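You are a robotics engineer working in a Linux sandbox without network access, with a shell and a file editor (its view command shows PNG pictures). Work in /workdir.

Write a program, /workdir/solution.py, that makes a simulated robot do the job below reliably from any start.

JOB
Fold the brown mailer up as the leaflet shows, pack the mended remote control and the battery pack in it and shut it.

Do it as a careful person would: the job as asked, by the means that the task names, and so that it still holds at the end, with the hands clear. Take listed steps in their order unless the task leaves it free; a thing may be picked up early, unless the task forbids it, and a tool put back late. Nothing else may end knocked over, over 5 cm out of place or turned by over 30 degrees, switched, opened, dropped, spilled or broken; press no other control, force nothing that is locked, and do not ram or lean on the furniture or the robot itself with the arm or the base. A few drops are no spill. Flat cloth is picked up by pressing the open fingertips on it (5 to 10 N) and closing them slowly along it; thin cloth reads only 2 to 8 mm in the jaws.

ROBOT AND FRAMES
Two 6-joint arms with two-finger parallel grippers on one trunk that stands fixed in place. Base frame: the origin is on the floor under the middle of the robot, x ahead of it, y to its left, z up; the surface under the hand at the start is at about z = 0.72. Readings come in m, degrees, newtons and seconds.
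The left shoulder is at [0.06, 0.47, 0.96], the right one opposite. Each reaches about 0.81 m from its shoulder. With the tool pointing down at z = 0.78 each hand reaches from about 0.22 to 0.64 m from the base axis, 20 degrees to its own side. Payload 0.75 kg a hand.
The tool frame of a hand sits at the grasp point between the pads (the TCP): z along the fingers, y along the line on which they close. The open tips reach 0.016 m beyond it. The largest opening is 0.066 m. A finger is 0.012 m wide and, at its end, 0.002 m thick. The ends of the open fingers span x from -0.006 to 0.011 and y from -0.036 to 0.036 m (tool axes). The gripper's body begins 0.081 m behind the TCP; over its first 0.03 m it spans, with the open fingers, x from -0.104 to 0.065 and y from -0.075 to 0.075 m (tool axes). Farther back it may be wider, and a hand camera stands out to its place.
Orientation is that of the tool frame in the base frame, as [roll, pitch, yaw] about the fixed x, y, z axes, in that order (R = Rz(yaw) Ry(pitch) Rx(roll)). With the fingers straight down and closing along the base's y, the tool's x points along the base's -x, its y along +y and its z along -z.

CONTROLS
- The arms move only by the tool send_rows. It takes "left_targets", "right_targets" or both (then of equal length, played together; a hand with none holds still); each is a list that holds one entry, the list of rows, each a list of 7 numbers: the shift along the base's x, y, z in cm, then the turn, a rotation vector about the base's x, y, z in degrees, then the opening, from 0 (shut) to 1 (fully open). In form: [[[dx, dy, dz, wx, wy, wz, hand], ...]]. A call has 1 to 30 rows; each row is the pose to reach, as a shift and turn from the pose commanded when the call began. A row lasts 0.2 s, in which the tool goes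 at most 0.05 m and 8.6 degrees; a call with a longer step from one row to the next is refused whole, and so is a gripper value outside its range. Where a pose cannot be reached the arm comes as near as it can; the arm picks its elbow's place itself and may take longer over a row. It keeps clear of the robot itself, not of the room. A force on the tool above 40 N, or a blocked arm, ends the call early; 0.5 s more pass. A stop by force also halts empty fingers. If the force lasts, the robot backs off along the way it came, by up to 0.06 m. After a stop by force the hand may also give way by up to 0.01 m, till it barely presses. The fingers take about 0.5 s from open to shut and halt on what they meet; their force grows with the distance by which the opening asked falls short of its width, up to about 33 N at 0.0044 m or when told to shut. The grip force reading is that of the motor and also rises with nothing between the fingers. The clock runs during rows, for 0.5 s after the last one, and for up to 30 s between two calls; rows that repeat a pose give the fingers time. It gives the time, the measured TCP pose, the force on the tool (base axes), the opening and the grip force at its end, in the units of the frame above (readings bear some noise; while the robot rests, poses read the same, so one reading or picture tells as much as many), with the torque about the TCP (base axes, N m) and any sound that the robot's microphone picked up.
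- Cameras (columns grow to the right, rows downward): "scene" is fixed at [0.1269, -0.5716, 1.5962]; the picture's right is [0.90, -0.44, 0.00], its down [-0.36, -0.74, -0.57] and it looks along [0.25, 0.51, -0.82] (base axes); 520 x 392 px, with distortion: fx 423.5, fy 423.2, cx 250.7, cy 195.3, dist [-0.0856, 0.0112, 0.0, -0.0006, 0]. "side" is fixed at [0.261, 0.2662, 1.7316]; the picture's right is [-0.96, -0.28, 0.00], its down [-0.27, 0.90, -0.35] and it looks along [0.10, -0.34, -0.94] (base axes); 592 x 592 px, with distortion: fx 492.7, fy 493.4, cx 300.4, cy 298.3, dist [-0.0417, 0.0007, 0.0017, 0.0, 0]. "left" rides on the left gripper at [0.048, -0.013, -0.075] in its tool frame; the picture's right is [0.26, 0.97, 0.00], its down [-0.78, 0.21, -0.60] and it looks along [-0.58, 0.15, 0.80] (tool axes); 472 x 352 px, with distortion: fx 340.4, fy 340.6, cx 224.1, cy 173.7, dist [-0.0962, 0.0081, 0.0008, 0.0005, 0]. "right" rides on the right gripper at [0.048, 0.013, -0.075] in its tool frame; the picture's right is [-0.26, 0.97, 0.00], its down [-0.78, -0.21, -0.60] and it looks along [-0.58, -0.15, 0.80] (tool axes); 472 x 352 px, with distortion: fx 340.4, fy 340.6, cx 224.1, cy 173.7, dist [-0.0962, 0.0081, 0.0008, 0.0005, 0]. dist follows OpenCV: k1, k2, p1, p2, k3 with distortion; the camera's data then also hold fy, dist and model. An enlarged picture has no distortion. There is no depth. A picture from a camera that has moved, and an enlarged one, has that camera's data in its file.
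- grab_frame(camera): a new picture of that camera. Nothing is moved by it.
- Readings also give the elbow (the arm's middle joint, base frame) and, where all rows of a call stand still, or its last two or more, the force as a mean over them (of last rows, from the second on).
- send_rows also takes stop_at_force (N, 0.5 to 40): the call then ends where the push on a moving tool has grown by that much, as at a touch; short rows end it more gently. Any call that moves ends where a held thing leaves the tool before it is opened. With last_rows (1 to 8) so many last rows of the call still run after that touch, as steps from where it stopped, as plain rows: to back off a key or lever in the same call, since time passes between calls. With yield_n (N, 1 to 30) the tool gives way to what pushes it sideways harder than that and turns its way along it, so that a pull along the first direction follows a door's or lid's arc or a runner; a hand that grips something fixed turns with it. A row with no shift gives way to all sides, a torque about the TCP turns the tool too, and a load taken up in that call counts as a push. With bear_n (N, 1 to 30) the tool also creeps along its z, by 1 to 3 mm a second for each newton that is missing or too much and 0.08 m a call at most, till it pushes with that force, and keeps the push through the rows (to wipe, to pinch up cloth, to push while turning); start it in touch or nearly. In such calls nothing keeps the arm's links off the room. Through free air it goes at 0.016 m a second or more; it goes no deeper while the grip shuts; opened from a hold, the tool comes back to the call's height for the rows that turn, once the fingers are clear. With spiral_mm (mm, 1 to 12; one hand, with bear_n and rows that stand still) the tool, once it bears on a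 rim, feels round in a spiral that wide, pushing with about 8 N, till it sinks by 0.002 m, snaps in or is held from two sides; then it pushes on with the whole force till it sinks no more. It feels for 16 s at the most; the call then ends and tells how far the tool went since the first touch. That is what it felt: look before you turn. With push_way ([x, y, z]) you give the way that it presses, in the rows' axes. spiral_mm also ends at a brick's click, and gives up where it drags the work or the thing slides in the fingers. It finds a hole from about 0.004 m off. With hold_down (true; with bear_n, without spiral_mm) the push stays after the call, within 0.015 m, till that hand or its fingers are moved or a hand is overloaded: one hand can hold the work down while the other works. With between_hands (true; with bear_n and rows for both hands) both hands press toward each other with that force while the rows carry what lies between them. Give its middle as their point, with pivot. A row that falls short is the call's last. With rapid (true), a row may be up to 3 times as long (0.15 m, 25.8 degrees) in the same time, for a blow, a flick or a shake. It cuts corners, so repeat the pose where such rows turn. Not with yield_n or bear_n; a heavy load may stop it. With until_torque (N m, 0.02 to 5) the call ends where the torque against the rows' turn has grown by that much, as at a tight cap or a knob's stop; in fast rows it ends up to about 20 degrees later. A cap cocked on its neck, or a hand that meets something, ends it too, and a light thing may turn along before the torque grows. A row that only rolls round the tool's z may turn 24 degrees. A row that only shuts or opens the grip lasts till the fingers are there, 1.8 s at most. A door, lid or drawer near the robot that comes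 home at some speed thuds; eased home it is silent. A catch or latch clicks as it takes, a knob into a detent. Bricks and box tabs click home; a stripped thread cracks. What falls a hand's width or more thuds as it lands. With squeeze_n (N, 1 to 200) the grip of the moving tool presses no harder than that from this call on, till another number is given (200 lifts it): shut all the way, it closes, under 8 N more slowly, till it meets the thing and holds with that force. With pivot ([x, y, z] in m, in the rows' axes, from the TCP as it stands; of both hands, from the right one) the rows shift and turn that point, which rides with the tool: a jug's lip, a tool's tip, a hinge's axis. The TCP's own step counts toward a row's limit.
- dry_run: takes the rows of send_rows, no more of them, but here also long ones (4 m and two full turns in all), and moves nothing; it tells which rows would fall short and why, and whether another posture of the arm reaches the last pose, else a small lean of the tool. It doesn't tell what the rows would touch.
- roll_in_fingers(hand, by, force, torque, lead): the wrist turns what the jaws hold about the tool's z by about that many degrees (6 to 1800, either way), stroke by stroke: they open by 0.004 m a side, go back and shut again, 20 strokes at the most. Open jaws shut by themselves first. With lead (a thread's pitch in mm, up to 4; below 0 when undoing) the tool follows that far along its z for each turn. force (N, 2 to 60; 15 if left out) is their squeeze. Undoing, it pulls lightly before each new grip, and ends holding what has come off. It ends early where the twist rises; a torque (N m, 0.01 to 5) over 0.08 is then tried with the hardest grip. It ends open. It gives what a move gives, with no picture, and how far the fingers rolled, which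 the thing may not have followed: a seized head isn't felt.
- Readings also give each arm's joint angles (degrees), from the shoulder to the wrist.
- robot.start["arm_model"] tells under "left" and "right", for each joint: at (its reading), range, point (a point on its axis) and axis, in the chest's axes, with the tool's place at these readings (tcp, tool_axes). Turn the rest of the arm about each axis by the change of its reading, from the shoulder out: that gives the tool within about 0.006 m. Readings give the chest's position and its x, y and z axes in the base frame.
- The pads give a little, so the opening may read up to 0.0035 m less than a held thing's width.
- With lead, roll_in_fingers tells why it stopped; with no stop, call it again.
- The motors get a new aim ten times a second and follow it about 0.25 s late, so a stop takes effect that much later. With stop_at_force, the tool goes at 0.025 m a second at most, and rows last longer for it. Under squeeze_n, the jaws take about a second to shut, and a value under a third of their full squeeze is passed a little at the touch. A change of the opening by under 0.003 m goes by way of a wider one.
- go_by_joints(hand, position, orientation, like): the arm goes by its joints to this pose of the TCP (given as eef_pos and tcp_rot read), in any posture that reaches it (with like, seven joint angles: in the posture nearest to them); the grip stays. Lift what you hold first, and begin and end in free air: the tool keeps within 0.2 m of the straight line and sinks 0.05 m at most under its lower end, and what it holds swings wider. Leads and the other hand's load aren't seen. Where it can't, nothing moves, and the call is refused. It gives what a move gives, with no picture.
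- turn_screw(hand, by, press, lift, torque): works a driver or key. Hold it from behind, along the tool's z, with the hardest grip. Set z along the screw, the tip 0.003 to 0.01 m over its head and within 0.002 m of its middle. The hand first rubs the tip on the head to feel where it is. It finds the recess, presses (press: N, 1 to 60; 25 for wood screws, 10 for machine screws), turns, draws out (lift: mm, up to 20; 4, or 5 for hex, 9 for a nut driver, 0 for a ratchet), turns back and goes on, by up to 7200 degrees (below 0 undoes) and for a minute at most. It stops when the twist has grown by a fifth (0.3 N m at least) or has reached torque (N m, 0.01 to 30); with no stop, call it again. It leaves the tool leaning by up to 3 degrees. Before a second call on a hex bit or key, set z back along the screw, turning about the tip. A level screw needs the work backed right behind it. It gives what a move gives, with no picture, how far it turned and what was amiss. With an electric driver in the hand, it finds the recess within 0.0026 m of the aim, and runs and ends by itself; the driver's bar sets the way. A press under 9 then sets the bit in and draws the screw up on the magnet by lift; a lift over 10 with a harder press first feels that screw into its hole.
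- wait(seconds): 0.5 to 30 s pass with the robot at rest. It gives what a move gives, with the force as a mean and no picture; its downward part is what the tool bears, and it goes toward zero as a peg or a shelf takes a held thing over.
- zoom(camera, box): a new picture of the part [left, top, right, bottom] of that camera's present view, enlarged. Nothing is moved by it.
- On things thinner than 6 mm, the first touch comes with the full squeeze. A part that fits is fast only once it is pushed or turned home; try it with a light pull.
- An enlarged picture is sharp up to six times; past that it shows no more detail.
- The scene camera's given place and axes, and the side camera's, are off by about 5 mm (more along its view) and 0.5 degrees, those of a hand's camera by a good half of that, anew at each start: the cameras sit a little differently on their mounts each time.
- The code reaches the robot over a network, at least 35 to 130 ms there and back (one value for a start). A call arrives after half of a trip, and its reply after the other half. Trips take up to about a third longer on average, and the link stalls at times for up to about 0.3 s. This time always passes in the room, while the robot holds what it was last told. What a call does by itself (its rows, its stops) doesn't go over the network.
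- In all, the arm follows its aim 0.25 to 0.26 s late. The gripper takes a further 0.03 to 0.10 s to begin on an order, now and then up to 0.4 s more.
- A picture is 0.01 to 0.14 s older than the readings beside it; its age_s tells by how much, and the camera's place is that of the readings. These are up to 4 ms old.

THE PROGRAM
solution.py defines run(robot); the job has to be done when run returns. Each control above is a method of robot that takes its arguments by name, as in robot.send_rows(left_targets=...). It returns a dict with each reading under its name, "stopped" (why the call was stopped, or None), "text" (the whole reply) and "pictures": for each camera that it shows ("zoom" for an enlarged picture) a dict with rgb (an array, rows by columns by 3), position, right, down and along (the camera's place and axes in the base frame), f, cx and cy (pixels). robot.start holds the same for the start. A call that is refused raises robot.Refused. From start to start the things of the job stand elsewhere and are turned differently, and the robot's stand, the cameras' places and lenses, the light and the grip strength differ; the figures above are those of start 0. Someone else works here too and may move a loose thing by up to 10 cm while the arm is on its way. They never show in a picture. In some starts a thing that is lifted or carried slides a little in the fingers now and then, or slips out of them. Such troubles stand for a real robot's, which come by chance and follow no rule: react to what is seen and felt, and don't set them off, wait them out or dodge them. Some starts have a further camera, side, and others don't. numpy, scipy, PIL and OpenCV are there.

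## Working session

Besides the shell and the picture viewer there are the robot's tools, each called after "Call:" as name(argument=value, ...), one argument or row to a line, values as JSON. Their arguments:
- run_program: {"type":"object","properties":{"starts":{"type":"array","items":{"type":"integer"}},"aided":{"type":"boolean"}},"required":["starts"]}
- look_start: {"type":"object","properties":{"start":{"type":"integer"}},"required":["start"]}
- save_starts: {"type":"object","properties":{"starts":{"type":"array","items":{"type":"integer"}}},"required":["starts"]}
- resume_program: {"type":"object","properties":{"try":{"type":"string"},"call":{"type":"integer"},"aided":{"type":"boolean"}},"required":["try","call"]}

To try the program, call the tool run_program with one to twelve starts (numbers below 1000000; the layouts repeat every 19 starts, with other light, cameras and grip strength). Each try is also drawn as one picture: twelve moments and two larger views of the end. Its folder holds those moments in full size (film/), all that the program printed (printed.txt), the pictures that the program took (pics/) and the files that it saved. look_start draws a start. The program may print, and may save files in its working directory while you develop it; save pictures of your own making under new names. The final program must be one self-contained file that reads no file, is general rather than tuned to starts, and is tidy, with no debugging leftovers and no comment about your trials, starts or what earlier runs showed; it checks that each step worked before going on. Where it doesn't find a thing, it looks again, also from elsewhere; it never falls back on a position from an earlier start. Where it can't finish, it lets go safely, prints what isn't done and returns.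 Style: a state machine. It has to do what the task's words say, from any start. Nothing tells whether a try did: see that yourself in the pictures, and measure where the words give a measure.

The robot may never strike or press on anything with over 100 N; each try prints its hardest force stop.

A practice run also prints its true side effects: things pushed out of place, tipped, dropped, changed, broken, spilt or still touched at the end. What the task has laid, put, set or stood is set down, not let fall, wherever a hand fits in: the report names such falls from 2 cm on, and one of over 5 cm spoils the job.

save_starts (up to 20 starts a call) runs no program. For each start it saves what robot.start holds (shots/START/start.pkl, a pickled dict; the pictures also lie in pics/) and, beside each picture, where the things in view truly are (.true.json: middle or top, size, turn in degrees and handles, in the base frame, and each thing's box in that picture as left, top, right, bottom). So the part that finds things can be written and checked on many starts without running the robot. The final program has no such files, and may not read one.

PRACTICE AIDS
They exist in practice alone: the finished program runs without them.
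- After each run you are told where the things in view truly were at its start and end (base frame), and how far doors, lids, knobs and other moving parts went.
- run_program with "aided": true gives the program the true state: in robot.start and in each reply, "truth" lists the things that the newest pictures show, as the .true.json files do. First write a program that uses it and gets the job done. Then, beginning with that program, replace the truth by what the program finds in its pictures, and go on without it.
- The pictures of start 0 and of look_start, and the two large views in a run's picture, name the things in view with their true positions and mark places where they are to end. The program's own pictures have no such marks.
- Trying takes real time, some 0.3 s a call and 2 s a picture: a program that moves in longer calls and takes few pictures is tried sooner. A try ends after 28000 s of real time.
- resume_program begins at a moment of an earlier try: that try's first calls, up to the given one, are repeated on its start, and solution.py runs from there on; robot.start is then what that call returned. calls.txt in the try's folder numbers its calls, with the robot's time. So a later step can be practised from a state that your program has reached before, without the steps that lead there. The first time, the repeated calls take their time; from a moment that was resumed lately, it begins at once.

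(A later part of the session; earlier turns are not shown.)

```bash
cd /workdir; cat dev/prim.py; cat dev/x3.py dev/cal0.py dev/mk.py dev/e32.py
```

```text
V=lambda *a: np.array(a,float)
def drag(b,d,m,goal,press=7,mu=0.4,P=V(128,20,4.5),ax=stance(10,60,0)):
    m.put(*d.pose()); arms=(b.left,b.right)
    b.go(*[Stroke(a,m).fly(P+40*Z,ax,0).move(P+8*Z) for a in arms])
    b.play(*[Stroke(a,m).move(P,step=4).move(push=-press*Z) for a in arms])
    ws=[Stroke(a,m) for a in arms]; p0=np.array([*m.origin[:2],m.yaw]); n=int(max(np.linalg.norm(p0[:2]-goal[:2])/0.01,abs(p0[2]-goal[2])/3))+1
    for k in range(1,n+1):
        m.put(*(p0+(np.array(goal)-p0)*k/n))
        for w in ws: p,R=Stroke(w.arm,m).world(P,ax); w.to(p,R,push=press*(mu*unit(p-w.tip)-Z))
    b.play(*ws)
    for a in arms: d.st(a,m,'dragged')
    b.play(*[Stroke(a,m).move(push=0*Z).shift(5*Z).shift(V(40,0,60)) for a in arms]); print(d.angles()); m.put(*d.pose())
def park(b,m,arm): return Stroke(arm,m).fly(V(280,0,160),stance(0,70,0))
def pinch(b,d,m,arm,E,n,ax,top=45,press=12,sq=7,tilt=-1.8,span=63.0,look=False):
    m.put(*d.pose()); about=np.cross(-n,Z); low=5*abs(ax[2,0]); A=E+n*(span+1)+(3+low)*Z
    def pose(a,half): T=turn(about,a); return A-T@n*(half+1),T@ax
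    p,R=pose(tilt,33)
    b.go(Stroke(arm,m).fly(p+40*Z,R,1).move(p+8*Z),within=0.0006)
    b.play(Stroke(arm,m).move(p,step=4).move(push=-press*Z)); d.st(arm,m,'press')
    w=Stroke(arm,m); print('   tilt err',np.degrees(w.frame.T@log_turn(arm.pose()[1]@w.R.T))*-arm.side)
    b.play(Stroke(arm,m).move(grip=54/66).stay(2),squeeze_n=sq); d.st(arm,m,'squeeze')
    if look: d.grab(arm.name); d.zoom("scene",m.at(E*[-arm.side,1,1]),0.07)
    half=arm.opening*500
    b.play(Stroke(arm,m).move(*pose(6,half),degrees=2.5)); d.st(arm,m,6)
    w=Stroke(arm,m)
    for a in np.arange(10,top+1,5): w.move(*pose(a,half))
    b.play(w); d.st(arm,m,top)
    b.play(Stroke(arm,m).move(grip=1),squeeze_n=200); d.st(arm,m,'open')
    b.play(Stroke(arm,m).move(push=0*Z).shift(8*Z-4*n).shift(50*Z-15*n)); d.st(arm,m,'off')
def pinchN(b,d,m,arms,E,n,ax,top=45,press=12,sq=8,tilt=-2.2,span=63.0,rate=5,log=0):
    m.put(*d.pose()); about=np.cross(-n,Z); low=5*abs(ax[2,0]); A=E+n*(span+1)+(3+low)*Z
    def pose(a,half): T=turn(about,a); return A-T@n*(half+1),T@ax
    p,R=pose(tilt,33)
    b.go(*[Stroke(a,m).fly(p+40*Z,R,1).move(p+8*Z) for a in arms],within=0.0006)
    b.play(*[Stroke(a,m).move(p,step=4).move(push=-press*Z) for a in arms])
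    b.play(*[Stroke(a,m).move(grip=50/66) for a in arms],squeeze_n=sq)
    for a in arms: d.st(a,m,'squeeze')
    ws=[Stroke(a,m) for a in arms]
    for w in ws:
        for a in np.arange(3,top+1,rate): w.move(*pose(a,w.arm.opening*500),degrees=20)
    steps(b,d,ws,log or 30)
    ok=all(a.opening>0.053 for a in arms)
    b.play(*[Stroke(a,m).move(grip=1) for a in arms],squeeze_n=200)
    b.play(*[Stroke(a,m).move(push=0*Z).shift(8*Z-4*n).shift(50*Z-15*n) for a in arms]); print('off',ok,d.angles()); return ok
def steps(b,d,ws,k,m=None,pic=None):
    rows=[w.rows for w in ws]
    for i in range(0,len(rows[0]),k):
        for w,r in zip(ws,rows): w.rows=r[i:i+k]; w.q=w.rows[-1][0]
        ok=b.play(*ws)
        if pic: pic()
        if m: d.st(ws[0].arm,m,'  %d'%i)
        else: print('      ',[round(w.arm.opening*1000,1) for w in ws],d.angles())
        if not ok: return False
    return True
def onwall(a,x,r,sy=1,off=6):
    a=np.radians(a); return np.array([x,sy*(59+r*np.cos(a)+off*np.sin(a)),1.5+r*np.sin(a)-off*np.cos(a)])
def hold(b,d,m,arm,P,ax,press=12):
    P=P+1.5*Z; b.go(Stroke(arm,m).fly(P+70*Z,ax,0).move(P+8*Z),within=0.003)
    b.play(Stroke(arm,m).move(P,step=4).move(push=-press*Z))
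def unhold(b,m,arm): b.play(Stroke(arm,m).move(push=0*Z).shift(6*Z).shift(V(30,0,70)))
def lift_back(b,d,m,P,F,press=18,sq=8,tilt=-1.8,span=63,log=30):
    m.put(*d.pose())
    T=turn(Z,-4); E=V(107,117.2,0); n=T@-Y; ax=T@stance(0,95,0)
    about=np.cross(-n,Z); low=5*abs(ax[2,0]); A=E+n*(span+1)+(3+low)*Z
    def pose(a,half): T=turn(about,a); return A-T@n*(half+1),T@ax
    p,Q=pose(tilt,33); W0=V(144,192,8); bear=-10
    b.go(Stroke(P,m).fly(p+40*Z,Q,1).move(p+8*Z),Stroke(F,m).fly(W0+V(15,0,60),stance(bear,36,0),0).move(W0),within=0.0007)
    b.play(Stroke(P,m).move(p,step=4).move(push=-press*Z))
    b.play(Stroke(P,m).move(*pose(tilt,31.5),grip=50/66),squeeze_n=sq); d.st(P,m,'squeeze')
    u,v=Stroke(P,m),Stroke(F,m)
    for a in (0.5,4,8,12): u.move(*pose(a,31.5)); v.stay()
    u.move(*pose(14,31.5)); v.move(V(130,192,10),degrees=20)
    u.move(*pose(16,31.5)); v.move(V(122,191,20),stance(bear,30,0),degrees=20)
    steps(b,d,[u,v],log)
    u,v=Stroke(P,m),Stroke(F,m)
    u.move(*pose(20,33),grip=1); v.stay(len(u.rows))
    for a,t,x,el in ((25,15,112,24),(30,21,102,18),(35,27,94,14),(40,33,88,12),(44,39,84,12),(46,44,82,12)):
        u.move(*pose(a,33),degrees=20); v.move(onwall(t,x,130),stance(bear,el,0),degrees=20)
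    b.play(u,v,squeeze_n=200); d.st(F,m,'top'); d.st(P,m,'top'); d.grab('side')
    b.play(Stroke(F,m).move(onwall(28,110,130),stance(bear,18,0)).move(onwall(14,135,130),stance(bear,26,0)).move(V(165,190,30)).move(V(180,190,80))); d.st(F,m,'out')
    b.play(Stroke(P,m).move(push=0*Z).shift(8*Z+4*n).shift(50*Z+25*n)); print(d.angles())
def pinch3(b,d,m,P,E,n,ax,top=45,press=18,sq=9,tilt=-2.9,span=62.5,log=30):
    m.put(*d.pose())
    about=np.cross(-n,Z); low=5*abs(ax[2,0]); A=E+n*(span+1)+(3+low)*Z
    def pose(a,half): T=turn(about,a); return A-T@n*(half+1),T@ax
    p,Q=pose(tilt,33); out=[]
    def rec(t):
        w=Stroke(P,m); te=np.degrees(w.frame.T@log_turn(P.pose()[1]@w.R.T))*-P.side
        print('   %s op%.1f z%.1f te%.1f'%(t,P.opening*1000,w.local(P.pose()[0])[2],te@about),d.angles())
    b.go(Stroke(P,m).fly(p+40*Z,Q,1).move(p+7*Z),within=0.0007)
    b.play(Stroke(P,m).move(p,step=4).move(push=-press*Z)); rec('P')
    b.play(Stroke(P,m).move(*pose(tilt,31.5),grip=60/66).stay(),squeeze_n=sq); rec('S')
    u=Stroke(P,m)
    for a in np.arange(tilt+0.8,2,1): u.move(*pose(a,31),grip=52/66)
    for a in np.arange(5,top+1,5): u.move(*pose(a,31))
    steps(b,d,[u],log); ok=P.opening>0.054
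    T=turn(about,top)
    b.play(Stroke(P,m).move(*pose(top,33),grip=1,push=-4*Z).stay().move(push=0*Z).shift(8*Z-3*n).shift(50*Z-10*n),squeeze_n=200); rec('off')
    if P.lost: b.place(P,*P.pose())
    return ok
def hold(b,d,m,arm,P,ax,press=15,grip=0,other=None):
    P=P+(3+5*abs(ax[2,0]))*Z; b.go(Stroke(arm,m).fly(P+80*Z,ax,grip).move(P+8*Z),*([other] if other else []),within=0.003)
    b.play(Stroke(arm,m).move(P,step=4).move(push=-press*Z))
def unhold(b,m,arm): b.play(Stroke(arm,m).move(push=0*Z).shift(6*Z).shift(V(20,0,80)))
def nrm(a,sy=1): a=np.radians(a); return V(0,-sy*np.sin(a),np.cos(a))
def moment(a,rest,k=0.006): return k*max(0,min(a-rest,0.43*a+8))
def fork(t,x=62,r=193):
    el=np.interp(t,[12,25,40,60,80,100,120,140,160,176],[26,15,8,5,0,0,-8,-14,-23,-35]); lag=np.interp(t,[60,120,176],[0,15,0]); be=np.interp(t,[25,60],[-8,0])
    w=np.interp(t,[150,176],[28,18]); x=x+np.interp(t,[150,176],[0,5])
    Q=turn(X,t)@stance(be,el,-90+lag); u=Q[:,1]*np.sign(Q[:,1]@nrm(t))
    return dict(point=onwall(t,x,r,off=2+max(0,20*np.tan(np.radians(el-5))))+u*w/2,axes=Q,grip=w/66)
def mom(a,rest,top,My=0.25): return My*np.clip((a-rest)/max(14,top-rest),0,1)
def edgefork(t,x=25,deep=12):
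    w=np.interp(t,[20,35,50],[66,40,26])
    p=onwall(t,x,61,-1,1.5)+V(0,1,-deep) if t<90 else onwall(t,x,61-deep,-1,1.5)
    return dict(point=p+V(0,w/2,0),grip=w/66)
def front(b,d,m,L,R,r0,log=5):
    m.put(*d.pose()); ax=stance(0,58,0); p=edgefork(r0)['point']-6*Y; p[2]=max(p[2],8); m.moving='front'
    hold(b,d,m,L,V(15,28,0),stance(15,60,30),press=22,other=Stroke(R,m).fly(p+V(60,0,60),ax,1)); d.st(L,m,'held'); m.put(*d.pose())
    b.go(Stroke(R,m).move(p))
    w=Stroke(R,m).move(**edgefork(r0),push=3*Y)
    for t in np.linspace(r0+5,152,20):
        a=np.radians(t); w.move(**edgefork(t),push=mom(t,r0,45)/55*1000*nrm(t,-1)+3*max(0,np.cos(a))*V(0,np.cos(a),-np.sin(a)))
    steps(b,d,[w],log,m)
    b.play(Stroke(R,m).move(push=9*nrm(150,-1)).stay(15)); d.st(R,m,'dwell'); d.grab('side'); d.st(R,m,'dwell')
    w=Stroke(R,m)
    for t in np.linspace(140,90,6): w.move(**edgefork(t),push=mom(t,88,150)/49*1000*nrm(t,-1))
    b.play(w.shift(-8*Y).shift(V(20,0,50)).shift(V(80,0,30))); unhold(b,m,L); print(d.angles())
def front(b,d,m,L,R,r0,log=30):
    m.put(*d.pose()); ax=stance(0,58,0); p=edgefork(r0)['point']-6*Y; p[2]=max(p[2],8); m.moving='front'; HA=stance(15,58,30)
    hold(b,d,m,L,V(22,0,0),HA,press=16,other=Stroke(R,m).fly(p+V(60,0,60),ax,1)); d.st(L,m,'held'); m.put(*d.pose())
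    b.go(Stroke(R,m).move(p))
    def stroke(w,angles,r0,top):
        for t in angles:
            a=np.radians(t); w.move(**edgefork(t),push=mom(t,r0,top,0.3)/55*1000*nrm(t,-1)+3*max(0,np.cos(a))*V(0,np.cos(a),-np.sin(a)))
        return w
    b.play(stroke(Stroke(R,m).move(**edgefork(r0),push=3*Y),np.linspace(r0+5,100,12),r0,45)); d.st(R,m,100); d.st(L,m,100)
    w=stroke(Stroke(R,m),(85,70,55),48,100); w.move(edgefork(48)['point']-4*Y,push=0*Z); b.play(w)
    H=V(18,28,5.5); b.play(Stroke(L,m).move(push=0*Z).shift(8*Z).move(H+8*Z).stay().move(H,step=4).move(push=-16*Z)); d.st(L,m,'hop')
    b.play(stroke(Stroke(R,m),np.linspace(48,150,13),48,100).move(push=8*nrm(150,-1)).stay(14)); d.st(R,m,150); d.st(L,m,150)
    w=stroke(Stroke(R,m),np.linspace(140,90,6),88,150)
    b.play(w.shift(-10*Y,push=0*Z).shift(V(20,0,50)).shift(V(80,0,30))); m.angles['front']=86; m.moving=''; unhold(b,m,L); print(d.angles())
def back2(b,d,m,L,R,r0):
    m.put(*d.pose()); b.play(Stroke(L,m).move(V(156,0,120)))
    f=fork(r0); p=f['point']-4*nrm(r0)
    hold(b,d,m,L,V(154,0,0),stance(0,46,0),press=18,grip=1,other=Stroke(R,m).fly(V(220,100,170),f['axes'],0.6)); d.st(L,m,'held'); m.put(*d.pose())
    b.go(Stroke(R,m).move(p+V(45,0,0))); m.moving='flap,lid,back,wing'
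    w=Stroke(R,m).move(p,step=15)
    for t in np.linspace(r0+8,154,15): w.move(**fork(t),push=mom(t,r0,85,0.3)/193*1000*nrm(t),degrees=15)
    b.play(w); d.grab('side'); d.st(R,m,'over'); b.take(b.robot.wait(seconds=5)); d.grab('scene');  d.st(R,m,'over')
    w=Stroke(R,m)
    for t in np.linspace(143,88,6): w.move(**fork(t),push=mom(t,86,154)/193*1000*nrm(t),degrees=15)
    b.play(w.shift(V(50,0,0),grip=0.8).shift(V(60,0,0))); m.angles.update(back=84,lid=6); m.moving=''; d.st(R,m,'back'); unhold(b,m,L); b.play(park(b,m,L),park(b,m,R)); d.grab('side'); print(d.angles())
def park(b,m,arm): return Stroke(arm,m).fly(V(280,-20,150),stance(0,60,0))
def onear(al,sy,e=43,z=13,off=6):
    a=np.radians(al); return np.array([95+e*np.cos(a)+off*np.sin(a),sy*(59-e*np.sin(a)+off*np.cos(a)),z])
def earpose(al,sy):
    be=np.interp(al,[0,45,90,125,160],[18,16,0,-8,-10] if sy>0 else [-8,-8,0,2,10]); el=np.interp(al,[45,90,125,160],[38,45,47,47] if sy>0 else [40,44,44,38])
    return dict(point=onear(al,sy,off=np.interp(al,[0,60,125,160],[9,5,5,7])),axes=stance(be,el,-90 if sy>0 else np.interp(al,[0,90],[-35,-90])))
def earn(al,sy): a=np.radians(al); return V(-np.sin(a),-sy*np.cos(a),0)
def ear(b,d,m,arm,sy,a0=-12,top=156,dwell=10,log=30):
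    m.moving='back ear' if sy>0 else 'front ear'
    f=earpose(a0-10,sy); b.go(Stroke(arm,m).fly(f['point']+V(50,sy*5,45),f['axes'],0).move(f['point']+V(25,0,4)).move(f['point']),within=0.002)
    w=Stroke(arm,m)
    for al in np.linspace(a0,top,18): w.move(**earpose(al,sy),push=mom(al,a0,0,0.09)/0.043*earn(al,sy),degrees=15)
    steps(b,d,[w.stay(dwell)],log,m)
    w=Stroke(arm,m)
    for al in np.linspace(top-12,75,6): w.move(**earpose(al,sy),push=mom(al,85,top,0.09)/0.043*earn(al,sy),degrees=15)
    b.play(w.shift(V(30,0,15))); m.angles[m.moving,-arm.side]=84; m.moving=''; d.st(arm,m,'ear')
def back2(b,d,m,L,R,r0):
    m.put(*d.pose()); b.play(Stroke(L,m).move(V(156,0,120)))
    f=fork(r0); p=f['point']-4*nrm(r0)
    hold(b,d,m,L,V(154,0,0),stance(0,46,0),press=18,grip=1,other=Stroke(R,m).fly(V(220,100,170),f['axes'],0.6)); d.st(L,m,'held'); m.put(*d.pose())
    b.go(Stroke(R,m).move(p+V(45,0,0))); m.moving='flap,lid,back,wing'
    w=Stroke(R,m).move(p,step=15)
    for t in np.linspace(r0+8,154,15): w.move(**fork(t),push=mom(t,r0,85,0.3)/193*1000*nrm(t),degrees=15)
    b.play(w); d.grab('side'); d.st(R,m,'over'); b.take(b.robot.wait(seconds=5)); d.grab('scene');  d.st(R,m,'over')
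    w=Stroke(R,m)
    for t in np.linspace(143,88,6): w.move(**fork(t),push=mom(t,86,154)/193*1000*nrm(t),degrees=15)
    b.play(w.shift(V(50,0,0),grip=0.8).shift(V(60,0,0))); m.angles.update(back=84,lid=6); m.moving=''; d.st(R,m,'back')
def chain(o,t,i,r,off):
    a=np.radians([o,o+t,o+t+i]); L=V(61.2,6.7,r); return V(98.2+L@np.cos(a)+off*np.sin(a[2]),0,1.5+L@np.sin(a)-off*np.cos(a[2]))
SIDE=np.array([(0,0,15),(3,3,30),(15,8,40),(30,8,38),(45,8,36),(60,9,36),(75,10,36),(88,13,38),(90,13,58),(90,13,80),(90,14,101),(90,24,112),(90,47,112),(90,72,108)],float)
def sidepose(u,y=-8,deep=11):
    o,t,i=[np.interp(u,np.arange(len(SIDE)),c) for c in SIDE.T]; phi=o+t+i
    el=np.interp(phi,[60,110,140,180,225,270],[80,72,70,74,83,86]); ax=turn(Z,np.interp(phi,[60,140],[-8,0]))@stance(0,el,-90); e=np.radians(el); down=V(np.sin(e),0,-np.cos(e))
    B=chain(o,t,i,58.4,1.5)+V(2.2+deep*np.tan(np.radians(el-65)),0,-deep) if phi<97 else chain(o,t,i,58.4-deep,np.interp(phi,[90,180,225,270],[3.7,2.5,2,1.5]))
    w=0 if phi<115 else np.clip((np.interp(phi,[140,180,225,270],[112,104,101,99.7])-B[0])/down[0],0,66)
    F=-0.15/max(B[2]+deep,16)*1000*X*np.interp(u,[0,1,8,10],[0.3,1,1,0])-np.interp(phi,[140,180,240,270],[0,4,4,5])*Z
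    return dict(point=B+down*w/2+y*Y,axes=ax,grip=w/66,push=F)
def sides(b,d,m,arms,log=4,pic=None):
    m.put(*d.pose()); m.moving='inner,top,outer'; f=sidepose(0)
    b.go(*[Stroke(a,m).fly(f['point']+V(10,0,60),f['axes'],0).move(f['point']+V(6,0,0)) for a in arms])
    ws=[Stroke(a,m) for a in arms]
    for u in np.arange(0,13.01,0.5):
        for w in ws: w.move(**sidepose(u),degrees=15)
        n=max(len(w.rows) for w in ws)
        for w in ws: w.stay(n-len(w.rows))
    steps(b,d,ws,log,m,pic)
def upright(b,d,m,arm,f0,b0):
    m.moving='front'; ax=stance(0,58,0); p=onwall(f0,25,49,-1,1.5)
    def ef(t,w=30): return dict(point=onwall(t,25,49,-1,1.5)+V(0,w/2-max(0,12/np.tan(np.radians(t))),0),grip=w/66)
    p=ef(f0-8,44)['point']; b.go(Stroke(arm,m).shift(V(20,0,70)).fly(p+V(30,0,70),ax,44/66).move(p),within=0.002)
    w=Stroke(arm,m)
    for t in np.linspace(f0,95,6): w.move(**ef(t),push=2*Y)
    b.play(w.stay(8)); d.st(arm,m,'front in')
    b.play(Stroke(arm,m).move(**ef(75,36),push=0*Z).shift(V(25,0,60))); m.angles['front']=84; d.st(arm,m,'front off')
    m.moving='back'; ax=stance(26,30,-80); p=onwall(b0-6,78,42,1,8)
    b.go(Stroke(arm,m).move(V(170,-10,110)).fly(V(200,110,75),ax,0).move(p+V(50,22,15)).move(p),within=0.002)
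    w=Stroke(arm,m)
    for t in np.linspace(b0,96,4): w.move(onwall(t,78,42,1,6),push=-2*Y)
    b.play(w.stay(8)); d.st(arm,m,'back in'); d.grab('scene')
    b.play(Stroke(arm,m).move(p,push=0*Z).move(p+V(50,22,15)).move(V(200,110,75))); m.angles['back']=84; m.moving=''; d.st(arm,m,'back off')
SIDE=np.array([(0,0,15,47),(3,3,30,47),(15,8,36,47),(30,10,34,47),(45,10,33,47),(58,10,31,45),(66,10,30,36),(73,10,30,26),(82,12,32,22),(90,14,40,22),(90,35,44,22),(90,60,46,22),(90,85,48,22),(90,95,60,22),(90,92,75,22),(90,90,90,22)],float)
def sidepose(u,y=-8):
    o,t,i,r=[np.interp(u,np.arange(len(SIDE)),c) for c in SIDE.T]; phi=o+t+i; deep=58.4-r; a=np.radians(phi)
    el=np.interp(phi,[60,100,115,140,180,225,270],[80,79,76,70,72,80,88]); ax=turn(Z,np.interp(phi,[60,140],[-8,0]))@stance(0,el,-90); e=np.radians(el); down=V(np.sin(e),0,-np.cos(e))
    B=chain(o,t,i,58.4,1.5)+V(2.2+deep*np.tan(np.radians(el-65)),0,-deep) if phi<103 else chain(o,t,i,r,np.interp(phi,[103,180,225,270],[3.7,2.5,2,1.5]))
    w=0 if phi<170 else np.clip((np.interp(phi,[170,200,225,250],[108,106,103,99.7])-B[0])/down[0],0,66)
    N=0.16/(r+5)*1000; n=V(-np.sin(a),0,np.cos(a)); s=V(np.cos(a),0,np.sin(a))
    F=-0.15/max(B[2]+deep*(phi<103),16)*1000*X*np.interp(u,[0,1],[0.3,1]); F=F+(N*(n+0.7*s)-F)*np.clip(u-8.5,0,1)
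    F[0]=min(F[0],0)
    return dict(point=B+down*w/2+y*Y,axes=ax,grip=w/66,push=F)
def sides(b,d,m,arms,log=4,pic=None):
    m.put(*d.pose()); m.moving='inner,top,outer'; f=sidepose(0)
    b.go(*[Stroke(a,m).fly(f['point']+V(10,0,60),f['axes'],0).move(f['point']+V(6,0,0)) for a in arms])
    for us,k in ((np.arange(0,5.01,0.5),30),(np.arange(5.5,15.01,0.5),log)):
        ws=[Stroke(a,m) for a in arms]
        for u in us:
            for w in ws: w.move(**sidepose(u),degrees=15)
            n=max(len(w.rows) for w in ws)
            for w in ws: w.stay(n-len(w.rows))
        if not steps(b,d,ws,k,m,pic): break
#            o  t  i  r   el  Ax   Fx   Fz
SIDE=np.array([(0,0,15,47,80,0,-3,0),(3,3,30,47,80,0,-4.5,0),(15,8,36,47,80,0,-2.5,0),(30,10,34,47,80,0,-1.8,0),(45,10,33,47,79,0,-1.5,0),(58,10,31,45,79,0,-1.3,0),(66,10,30,36,78,0,-1.3,0),(73,10,30,26,76,0,-1.3,0),(82,10,28,24,74,0,-1.5,0),
 (91,13,33,24,72,120,-3.5,-2),(92,33,40,24,70,120,-3,-4),(91,52,43,24,72,112,-1,-5),(90,66,50,24,76,102,0,-5),(90,76,60,24,81,99.7,0,-5),(90,82,78,24,85,99.7,0,-5),(90,85,95,24,88,99.7,0,-6)],float)
def sidepose(u,y=-8):
    o,t,i,r,el,Ax,Fx,Fz=[np.interp(u,np.arange(len(SIDE)),c) for c in SIDE.T]; phi=o+t+i; deep=58.4-r
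    ax=turn(Z,np.interp(phi,[60,140],[-8,0]))@stance(0,el,-90); e=np.radians(el); down=V(np.sin(e),0,-np.cos(e))
    B=chain(o,t,i,58.4,1.5)+V(2.2+deep*np.tan(np.radians(el-65)),0,-deep) if phi<103 else chain(o,t,i,r,np.interp(phi,[103,180,225,270],[3.7,2.5,2,1.5]))
    w=np.clip((max(Ax,0 if u<=8 else 105)-B[0])/down[0],0,66)
    return dict(point=B+down*w/2+y*Y,axes=ax,grip=w/66,push=V(Fx,0,Fz))
SIDE=np.array([(0,0,15,47,80,0,-3,0),(3,3,30,47,80,0,-4.5,0),(15,8,36,47,80,0,-2.5,0),(30,10,34,47,80,0,-1.8,0),(45,10,33,47,79,0,-1.5,0),(58,10,31,45,79,0,-1.3,0),(67,10,29,33,78,0,-1.3,0),(76,8,26,20,76,0,-1.5,0),(86,8,24,14,73,0,-2,0),
 (92,14,36,14,70,125,-6,-3),(92,40,42,14,68,125,-4,-6.5),(91,65,44,14,68,114,-1,-7.5),(90,84,45,14,70,100,0,-8),(90,88,60,14,77,99.7,0,-9),(90,88,76,14,85,99.7,0,-11),(90,88,92,14,92,99.7,0,-12)],float)
#               o  t  i  r  el Ax  Fx  Fz
SIDE1=np.array([(0,0,15,47,80,0,-3,0),(3,3,30,47,80,0,-4.5,0),(15,8,36,47,80,0,-2.5,0),(30,10,34,47,80,0,-1.8,0),(45,10,33,47,79,0,-1.5,0),(58,10,31,45,79,0,-1.3,0),(67,10,29,33,78,0,-1.3,0),(76,8,26,22,76,0,-1.5,0),(86,8,24,17,73,0,-2,0),
 (92,14,36,17,70,0,-5,-2),(92,35,42,17,70,0,-5,-5),(92,55,44,17,70,0,-3,-7),(91,75,44,17,70,0,-1,-8)],float)
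SIDE2=np.array([(50,38,20,45,76,0,-1,0),(70,46,27,45,72,0,-1.5,0),(88,52,30,45,68,0,-2,-0.5),(90,62,38,45,68,104,-1,-2.5),(90,74,45,45,72,101,0,-3),(90,82,58,45,79,99.7,0,-4),(90,86,76,45,86,99.7,0,-5),(90,88,92,45,90,99.7,0,-8)],float)
def sidepose(T,u,y=-8):
    o,t,i,r,el,Ax,Fx,Fz=[np.interp(u,np.arange(len(T)),c) for c in T.T]; phi=o+t+i; deep=58.4-r
    ax=turn(Z,np.interp(phi,[60,140],[-8,0]))@stance(0,el,-90); e=np.radians(el); down=V(np.sin(e),0,-np.cos(e))
    B=chain(o,t,i,58.4,1.5)+V(2.2+deep*np.tan(np.radians(el-65)),0,-deep) if phi<103 else chain(o,t,i,r,np.interp(phi,[103,180,225,270],[3.7,2.5,2,1.5]))
    w=np.clip((Ax-B[0])/down[0],0,66)
    return dict(point=B+down*w/2+y*Y,axes=ax,grip=w/66,push=V(Fx,0,Fz))
def both(b,d,m,arms,T,us,k=30):
    ws=[Stroke(a,m) for a in arms]
    for u in us:
        for w in ws: w.move(**sidepose(T,u),degrees=15)
        n=max(len(w.rows) for w in ws)
        for w in ws: w.stay(n-len(w.rows))
    return steps(b,d,ws,k,m)
SIDE2=np.array([(50,32,30,40,76,190,-1,0),(70,38,34,40,72,170,-1,0),(86,48,40,40,68,112,-1,-0.5),(90,62,46,40,68,102,0,-2.5),(90,74,54,40,73,100.5,0,-3),(90,80,65,40,80,99.7,0,-4),(90,84,79,40,86,99.7,0,-6),(90,88,92,40,90,99.7,0,-9)],float)

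import pickle, time, base64
from PIL import Image
np.set_printoptions(precision=1,suppress=True,linewidth=170)
TN={'front':'front wall','back':'back wall','lid':'lid','flap':'tuck flap'}
for s_,n_ in ((1,'right'),(-1,'left')):
    for a_,b_ in (('front ear','front ear'),('back ear','back ear'),('wing','lid wing'),('outer','outer wall'),('top','wall top'),('inner','inner wall')): TN[a_,s_]=n_+' '+b_
def short(n): return n if isinstance(n,str) else ('R' if n[1]>0 else 'L')+''.join(w[0] for w in n[0].split())
class Dev:
    def __init__(s,body):
        s.b=body; s.r=body.robot; s.T={}; s.fresh=set(); s.upd(s.r.start); s.k=0; s.cams={}; s.calls=0
        for k,p in s.r.start.get('pictures',{}).items(): s.cams[k]={a:v for a,v in p.items() if a!='rgb'}; s.cams[k]['shape']=p['rgb'].shape[:2]
        take=body.take
        def take2(reply):
            take(reply); s.upd(reply)
            for line in reply['text'].split('\n'):
                if any(w in line.lower() for w in ('click','thud','sound','crack','heard','short','reach')): print('   TEXT',line[:260])
        body.take=take2
    def upd(s,r):
        if r.get('truth'): s.fresh=set()
        for t in r.get('truth',[]) or []: n=t['name'].replace('brown mailer ',''); s.T[n]=t; s.fresh.add(n)
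    def save(s,name,p):
        s.k+=1; name='v%02d_%s'%(s.k,name)
        Image.fromarray(p['rgb']).save(name+'.png')
        pickle.dump({'cam':{k:v for k,v in p.items() if k!='rgb'},'T':s.T,'fresh':s.fresh,'read':{k:v for k,v in s.b.reply.items() if k not in('pictures',)}},open(name+'.pkl','wb'))
    def grab(s,cam,name=''):
        r=s.r.grab_frame(camera=cam); s.upd(r); p=r['pictures'][cam]; s.save(name,p); return p
    def zoom(s,cam,P,half,name=''):
        c=s.cams[cam]
        d=np.array(P)-c['position']; z=d@c['along']
        x,y=d@c['right']/z,d@c['down']/z; k=1+c['dist'][0]*(x*x+y*y)
        u=c['cx']+c['f']*x*k; v=c['cy']+c['f']*y*k; w=half*c['f']/z
        H,W=c['shape']; hh=w*H/W
        r=s.r.zoom(camera=cam,box=[int(max(0,u-w)),int(max(0,v-hh)),int(min(W,u+w)),int(min(H,v+hh))]); s.upd(r); p=r['pictures']['zoom']
        s.save(name,p); return p
    def ang(s): return {k:s.T[n]['now'] for k,n in TN.items() if n in s.T}
    def angles(s):
        m=s.T['brown mailer']
        return ' '.join(short(k)+('=' if TN[k] in s.fresh else '~')+'%.0f'%v for k,v in s.ang().items() if abs(v)>0.5)+' | %.1f %.1f %.1f z%.0f t%s'%(*np.array(s.pose())*[1000,1000,1],m['centre'][2]*1000-721,m['tilt'])
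    def pose(s):
        F=panel_frames(s.ang()); A=[[0,0]]; B=[s.T['brown mailer']['centre'][:2]]
        for k,n in TN.items():
            if n not in s.fresh: continue
            par,pt,out,poly=PANELS[k]; q=par; ok=True
            while q!='base': ok&=TN[q] in s.fresh; q=PANELS[q][0]
            if not ok: continue
            p=np.array([*pt,1.5])
            if not isinstance(k,str) and k[0] not in('outer','top','inner'): continue
            R,t=F[k]; A.append((R@p+t)[:2]/1000); B.append(s.T[n]['pivot'][:2])
            P=np.array(poly); c=np.r_[(P.min(0)+P.max(0))/2,1.5]
            if k in('front','back','lid') or k[0] in('outer','top'): A.append((R@c+t)[:2]/1000); B.append(s.T[n]['centre'][:2])
        A=np.array(A);B=np.array(B); a=A-A.mean(0); b=B-B.mean(0); y0=np.radians(s.T['brown mailer']['yaw'])
        yaw=np.arctan2((a[:,0]*b[:,1]-a[:,1]*b[:,0]).sum()+0.001*np.sin(y0),(a*b).sum()+0.001*np.cos(y0))
        o=B.mean(0)-rot_z(yaw)[:2,:2]@A.mean(0); return o[0],o[1],np.degrees(yaw)
    def st(s,arm,m,tag=''):
        F=m.axes@np.diag([-arm.side,1,1]); print(tag,arm.name[0],'tip',(arm.pose()[0]-m.origin)@F*1000,'miss',arm.miss()@F*1000,'F',arm.force@F,'op %.1f'%(arm.opening*1000),'|',s.angles())
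    def mark(s,name,extra=None):
        s.b.take(s.r.wait(seconds=0.5))
        pickle.dump(dict(arms={h:a.__dict__ for h,a in s.b.arms.items()},T=s.T,cams=s.cams,extra=extra,clock=s.b.reply['clock']),open('mark_%s.pkl'%name,'wb')); print('MARK',name,s.b.reply['clock'])
def setup(robot):
    b=Body(robot); d=Dev(b); d.extra=None
    if STATE:
        S=pickle.loads(base64.b64decode(STATE))
        for h,a in b.arms.items(): a.lost=False; a.__dict__.update(S['arms'][h])
        d.T=dict(S['T'],**d.T); d.cams=S['cams']; d.extra=S['extra']
    return b,d
def tipzoom(d,arm,name=''):
    r=d.r.zoom(camera=arm.name,box=[60,120,400,300]); d.upd(r); d.save(name,r['pictures']['zoom'])
CAL0={'right': [[-0.00499, 0.00428, 0.00296, 0.00844, -0.01452, -0.00649], [-0.0027, 5e-05, 0.00134, 0.00377, -0.00235, -0.00055], [0.00165, 0.00043, 0.00041, -0.00617, -0.00014, -0.0004]], 'left': [[-0.02201, 0.0028, -0.00053, 0.07062, -0.01118, -0.09817], [-0.00062, -0.00262, 0.00064, 0.0058, -0.00218, -0.00245], [0.00237, 0.00062, -0.00347, -0.00318, 0.0014, -0.00251]]}
def cal0(b):
    for h,a in b.arms.items(): a.offsets,a.stand,a.mount=map(np.array,CAL0[h])
import sys,glob,base64,pickle,re
# mk.py exp.py [run mark]
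src=''.join(open(f).read() for f in sorted(glob.glob('/workdir/src/[a-y]_*.py')))
st=''
if len(sys.argv)>2:
    D=glob.glob('/workdir/runs/%03d_*'%int(sys.argv[2]))[0]; raw=open(D+'/mark_%s.pkl'%sys.argv[3],'rb').read(); st=base64.b64encode(raw).decode()
    t=pickle.loads(raw)['clock']; print(D.split('/')[-1],'clock',t,[l.strip()[:50] for l in open(D+'/calls.txt') if ' wait' in l and any(abs(float(x)-t)<0.7 for x in re.findall(r'\d+\.\d+',l)[:2])])
f=open("/workdir/solution.py","w"); f.write(src+'\nSTATE=%r\n'%st+open('/workdir/dev/x3.py').read()+open('/workdir/dev/cal0.py').read()+open('/workdir/dev/prim.py').read()+open(sys.argv[1]).read()); f.close()
import os; os.system('python3 /workdir/dev/dry.py')
def run(robot):
    b,d=setup(robot); cal0(b); L,R=b.left,b.right; m=Mailer(*d.pose()); m.angles.update(back=82,lid=10); m.moving='front'
    d.angles0=d.angles; d.angles=lambda:' '.join(w for w in d.angles0().split() if w[:2] in('fr','ba','Rf','Lf','li') or w[0] in 'z3')
    ax=stance(0,58,0); p=edgefork(74)['point']-3*Y
    b.go(Stroke(R,m).fly(V(150,-45,120),ax,26/66).move(p+V(20,0,50)).move(p))
    for F,T in ((12,1),(20,1),(20,10),(20,30),(27,30)):
        w=Stroke(R,m)
        for t in np.linspace(82,150,9): w.move(**edgefork(t,deep=9),push=mom(t,82,150,0.3)/52*1000*nrm(t,-1))
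        b.play(w.move(push=F*unit(V(0,0.3,-1))).stay(2)); b.take(b.robot.wait(seconds=T)); d.zoom('side',m.at(V(0,-30,20)),0.09); d.st(R,m,'press %s %s'%(F,T))
        w=Stroke(R,m)
        for t in np.linspace(148,84,8): w.move(**edgefork(t,deep=9),push=mom(t,88,150)/52*1000*nrm(t,-1))
        b.play(w.move(p,push=0*Z).stay(3)); print('    rest',d.angles())
    b.play(Stroke(R,m).shift(V(20,0,50)).shift(V(80,0,30))); b.take(b.robot.wait(seconds=30)); d.grab('side'); print('later',d.angles()); d.mark('f')
```

```bash
cd /workdir; cat dev/dry.py | head -60; sed -i 's/ax=stance(0,58,0); p=edgefork(74)/ax=stance(-8,56,0); p=edgefork(74)/' dev/e32.py; python3 dev/mk.py dev/e32.py 42 e
```

```text
# local dry run of solution.py: perfect arms, checks reach, slab, table, hand-hand
import sys,pickle,numpy as np,traceback
G={}; exec(open('/workdir/dev/geo.py').read(),G); handpts=G['handpts']
from scipy.spatial import cKDTree
N={}; exec(compile(open('/workdir/solution.py').read(),'solution.py','exec'),N)
class Rb:
    start=pickle.load(open('/workdir/shots/0/start.pkl','rb')); Refused=Exception
    def wait(s,**k): return s.start
def cloud(a,q,g):
    tip,R=a.pose(q); P,L=handpts(66*g,-a.side); return tip+P@R.T/1000,L
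rows=[0]
def play(s,*ways,**o):
    n=max(len(w.rows) for w in ways); rows[0]+=n+3; worst={}
    def put(k,v,i,l=''):
        if k not in worst or v<worst[k][0]: worst[k]=(round(float(v)),i,str(l))
    for w in ways: w.stay(n-len(w.rows))
    FR=N['panel_frames'](dict(A0,**{}) | M[0].angles)
    for i in range(n):
        for w in ways: a=w.arm; a.q=a.goal=w.rows[i][0]; a.grip=w.rows[i][1]; a.push=w.rows[i][2]; a.opening=0.066*a.grip
        C={h:cloud(a,a.q,a.grip) for h,a in s.arms.items()}
        for w in ways:
            a=w.arm; P,L=C[a.name]; h=a.name[0]; q=a.q
            put(h+'room',np.degrees(min((q-N['JOINT_LOW']).min(),(N['JOINT_HIGH']-q).min(),abs(q[4]))),i,np.degrees(q).round())
            m=(L!='tip')&(L!='fing'); z=(P[m,2]-0.72)*1000; put(h+'table',z.min(),i,L[m][z.argmin()])
            k=np.maximum(P[:,0]-0.185,P[:,2]-0.84)*1000; put(h+'slab',k.min(),i,L[k.argmin()])
            for pn,(Rp,t) in FR.items():
                if abs(Rp[2,2]-1)<1e-4: continue
                p=((P-M[0].origin)@M[0].axes*1000-t)@Rp; mm=(np.abs(p[:,2]-1.5)<9)&(L!='tip')
                if any(z in str(pn) for z in getattr(M[0],'moving','').split(',') if z): continue
                if mm.any():
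                    sd=G['polyd'](p[mm,:2],N['PANELS'][pn][3]); dd=np.hypot(np.maximum(sd,0),p[mm,2]-1.5)-1.5; put(h+':'+N['short'](pn),dd.min()+4,i,L[mm][dd.argmin()])
        D=cKDTree(C['left'][0]).query(C['right'][0][::2])[0]*1000; put('hands',D.min()-4,i,C['right'][1][::2][D.argmin()])
    bad={k:v for k,v in worst.items() if v[0]<8}
    if bad: print('line',[f.lineno for f in traceback.extract_stack() if f.filename=='solution.py'],'of',n,bad)
    return True
N['Body'].play=play; N['Body'].take=lambda s,r:None; N['Body'].settle=lambda s,*a,**k:None
D=N['Dev']
for f in ('grab','zoom','st','mark'): setattr(D,f,lambda *a,**k:None)
D.angles=lambda s:''
last=[None]; put0=N['Mailer'].put; pose0=D.pose
M=[None]; A0={}
def put(s,*p): last[0]=p; M[0]=s; put0(s,*p)
N['Mailer'].put=put; D.pose=lambda s: last[0] or pose0(s)
setup0=N['setup']
def setup(r):
    b,d=setup0(r)
    if N['STATE']: d.T=pickle.loads(N['base64'].b64decode(N['STATE']))['T']; d.fresh=set(d.T); A0.update(d.ang())
    return b,d
N['setup']=setup; N['print']=lambda *a,**k:None; N['tipzoom']=lambda *a,**k:None
try: N['run'](Rb()); print('dry ok, about %.0f s'%(rows[0]*0.2))
except Exception as e: print('DRY FAIL',repr(e),[(f.lineno,f.line[:110]) for f in traceback.extract_tb(e.__traceback__) if f.filename=='solution.py'][:2])
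line [769] of 12 {'r:lid': (3, 11, 'rail'), 'r:Rw': (5, 8, 'rail')}
line [772] of 12 {'r:lid': (4, 0, 'rail'), 'r:Rw': (6, 0, 'rail')}
line [769] of 12 {'r:lid': (3, 11, 'rail'), 'r:Rw': (5, 8, 'rail')}
line [772] of 12 {'r:lid': (4, 0, 'rail'), 'r:Rw': (6, 0, 'rail')}
line [769] of 12 {'r:lid': (3, 11, 'rail'), 'r:Rw': (5, 8, 'rail')}
line [772] of 12 {'r:lid': (4, 0, 'rail'), 'r:Rw': (6, 0, 'rail')}
line [769] of 12 {'r:lid': (3, 11, 'rail'), 'r:Rw': (5, 8, 'rail')}
line [772] of 12 {'r:lid': (4, 0, 'rail'), 'r:Rw': (6, 0, 'rail')}
line [769] of 12 {'r:lid': (3, 11, 'rail'), 'r:Rw': (5, 8, 'rail')}
line [772] of 12 {'r:lid': (4, 0, 'rail'), 'r:Rw': (6, 0, 'rail')}
dry ok, about 37 s
042_start0 clock 178.8 ['85 178.8 s wait']
```

View /workdir/runs/002_start2/leaf.png

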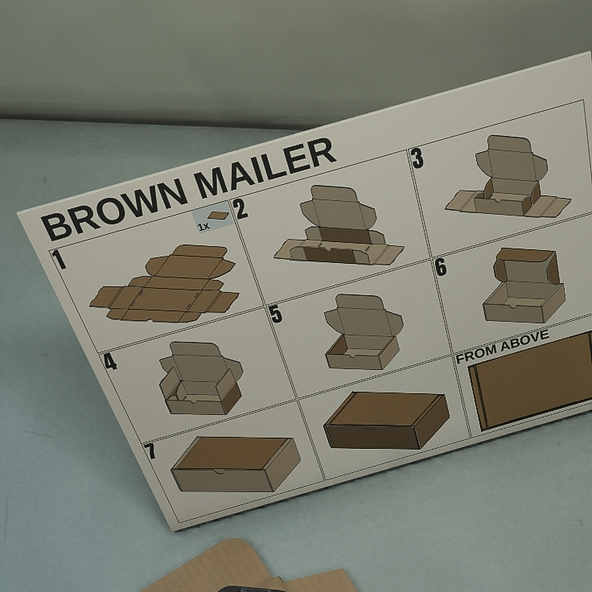

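```bash
cd /workdir; sed -i 's/ax=stance(-8,56,0); p=edgefork(74)/ax=stance(-13,60,0); p=edgefork(74)/' dev/e32.py; python3 dev/mk.py dev/e32.py 42 e
```

```text
line [769] of 12 {'r:lid': (5, 11, 'rail')}
line [772] of 12 {'r:lid': (6, 0, 'rail')}
line [769] of 12 {'r:lid': (5, 11, 'rail')}
line [772] of 12 {'r:lid': (6, 0, 'rail')}
line [769] of 12 {'r:lid': (5, 11, 'rail')}
line [772] of 12 {'r:lid': (6, 0, 'rail')}
line [769] of 12 {'r:lid': (5, 11, 'rail')}
line [772] of 12 {'r:lid': (6, 0, 'rail')}
line [769] of 12 {'r:lid': (5, 11, 'rail')}
line [772] of 12 {'r:lid': (6, 0, 'rail')}
dry ok, about 37 s
042_start0 clock 178.8 ['85 178.8 s wait']
```

Call:
resume_program(
  try="042_start0",
  call=85,
  aided=true,
)

```text
start 0: the program ran to its end; ended at 326 s after 25 calls; force stops 0; side effects: post box left side is still touched; post box left roll is still touched; picture: runs/051_start0/film.png
truly, at the start (base frame, m): brown mailer middle [0.339, 0.045, 0.721], turned -97.0 degrees; mended remote control middle [0.27, -0.321, 0.728], turned -86.0 degrees; brown mailer inside top [0.343, 0.044, 0.723], turned -97.0 degrees; battery pack middle [0.475, -0.362, 0.728], turned -88.0 degrees; brown mailer back wall middle [0.428, 0.034, 0.721], turned to -0.0 degrees (shut 90.0, open 0.0); brown mailer front wall middle [0.25, 0.055, 0.721], turned to 0.0 degrees (shut 90.0, open 0.0); brown mailer left outer wall middle [0.354, 0.173, 0.721], turned to -0.0 degrees (shut 90.0, open 0.0); brown mailer right outer wall middle [0.324, -0.083, 0.721], turned to -0.0 degrees (shut 90.0, open 0.0); brown mailer left back ear middle [0.441, 0.155, 0.721], turned to 0.0 degrees (shut 90.0, open 0.0); brown mailer right back ear middle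 [0.412, -0.086, 0.721], turned to 0.0 degrees (shut 90.0, open 0.0); brown mailer left front ear middle [0.265, 0.175, 0.721], turned to -0.0 degrees (shut 90.0, open 0.0); brown mailer left wall top middle [0.358, 0.206, 0.721], turned to 0.0 degrees (shut 90.0, open 0.0); brown mailer right front ear middle [0.237, -0.065, 0.721], turned to -0.0 degrees (shut 90.0, open 0.0); brown mailer lid middle [0.515, 0.024, 0.721], turned to -0.0 degrees (shut 90.0, open 0.0); brown mailer right wall top middle [0.32, -0.117, 0.721], turned to 0.0 degrees (shut 90.0, open 0.0); brown mailer right inner wall middle [0.316, -0.15, 0.721], turned to 0.0 degrees (shut 90.0, open 0.0)
truly, at the end (base frame, m): brown mailer middle [0.389, -0.008, 0.722], turned -93.0 degrees; mended remote control middle [0.27, -0.321, 0.728], turned -86.0 degrees; brown mailer inside top [0.393, -0.009, 0.723], turned -93.0 degrees; battery pack middle [0.475, -0.362, 0.728], turned -88.0 degrees; brown mailer left wall top middle [0.397, 0.154, 0.721], turned to 0.7 degrees (shut 90.0, open 0.0); brown mailer left inner wall middle [0.398, 0.186, 0.73], turned to 15.5 degrees (shut 90.0, open 0.0); brown mailer left outer wall middle [0.395, 0.121, 0.721], turned to -0.1 degrees (shut 90.0, open 0.0); brown mailer left back ear middle [0.459, 0.109, 0.75], turned to -1.0 degrees (shut 90.0, open 0.0); brown mailer left front ear middle [0.315, 0.109, 0.749], turned to -43.7 degrees (shut 90.0, open 0.0); brown mailer right front ear middle [0.304, -0.118, 0.749], turned to -43.7 degrees (shut 90.0, open 0.0); brown mailer left lid wing middle [0.462, 0.098, 0.84], turned to 0.1 degrees (shut 90.0, open 0.0); brown mailer right lid wing middle [0.452, -0.121, 0.84], turned to -1.0 degrees (shut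 90.0, open 0.0); brown mailer right outer wall middle [0.382, -0.137, 0.722], turned to 0.0 degrees (shut 90.0, open 0.0); brown mailer right wall top middle [0.38, -0.171, 0.722], turned to -0.0 degrees (shut 90.0, open 0.0); brown mailer right inner wall middle [0.379, -0.203, 0.729], turned to 13.9 degrees (shut 90.0, open 0.0); brown mailer front wall middle [0.328, -0.005, 0.752], turned to 86.2 degrees (shut 90.0, open 0.0)
truly, parts that move: brown mailer back wall turns from 90 (shut) to 0 (open) degrees: -0 at the start, -0 to 81.1 on the way, 80.4 at the end; brown mailer front wall turns from 90 (shut) to 0 (open) degrees: 0 at the start, 0 to 162 on the way, 86.2 at the end; brown mailer left outer wall turns from 90 (shut) to 0 (open) degrees: -0 at the start, -0.1 to 0.8 on the way, -0.1 at the end; brown mailer right outer wall turns from 90 (shut) to 0 (open) degrees: -0 at the start, -0 to 0.4 on the way, 0 at the end; brown mailer left back ear turns from 90 (shut) to 0 (open) degrees: 0 at the start, -6.7 to 0.1 on the way, -1 at the end; brown mailer right back ear turns from 90 (shut) to 0 (open) degrees: 0 at the start, -1.1 to 0.2 on the way, -1 at the end; brown mailer left front ear turns from 90 (shut) to 0 (open) degrees: -0 at the start, -76.4 to 0.2 on the way, -43.7 at the end; brown mailer left wall top turns from 90 (shut) to 0 (open) degrees: 0 at the start, 0 to 0.9 on the way, 0.7 at the end
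press 12 1 r tip [24.4 -2.8 32.1] miss [-0.6 -1.   3.3] F [ 1.8 -5.2 15.6] op 26.5 | front=147 back=80 lid=11 Rfe=-24 Lfe=-24 388.1 z0
    rest front=85 back=80 lid=11 Rfe=-9 Lfe=-9 388.1 z1
press 20 1 r tip [26.2 -1.6 30.8] miss [1.2 0.1 2. ] F [-1.1 -5.5 17.6] op 26.7 | front=149 back=80 lid=11 Rfe=-28 Lfe=-28 388.2 z0
    rest front=87 back=80 lid=11 Rfe=-11 Lfe=-11 388.2 z1
press 20 10 r tip [28.   0.7 25.6] miss [ 3.   2.4 -3.2] F [-5.5 -2.  10.7] op 26.1 | front=156 back=80 lid=11 Rfe=-57 Lfe=-57 388.4 z0
    rest front=88 back=80 lid=11 Rfe=-28 Lfe=-28 388.5 z1
press 20 30 r tip [31.2  0.6 22.4] miss [ 6.2  2.3 -6.4] F [-6.4 -1.7  7.9] op 26.2 | front=160 back=80 lid=11 Rfe=-69 Lfe=-69 388.7 z0
    rest front=89 back=80 lid=11 Rfe=-39 Lfe=-39 388.7 z1
press 27 30 r tip [29.9  2.  20.7] miss [ 4.9  3.8 -8.1] F [-8.2 -2.6 14.5] op 26.6 | front=162 back=80 lid=11 Rfe=-76 Lfe=-76 388.7 z0
    rest front=88 back=80 lid=11 Rfe=-44 Lfe=-44 388.7 z1
later front=86 back~80 lid~11 Rfe=-44 Lfe=-44 388.7 z1
MARK f 325.7
```

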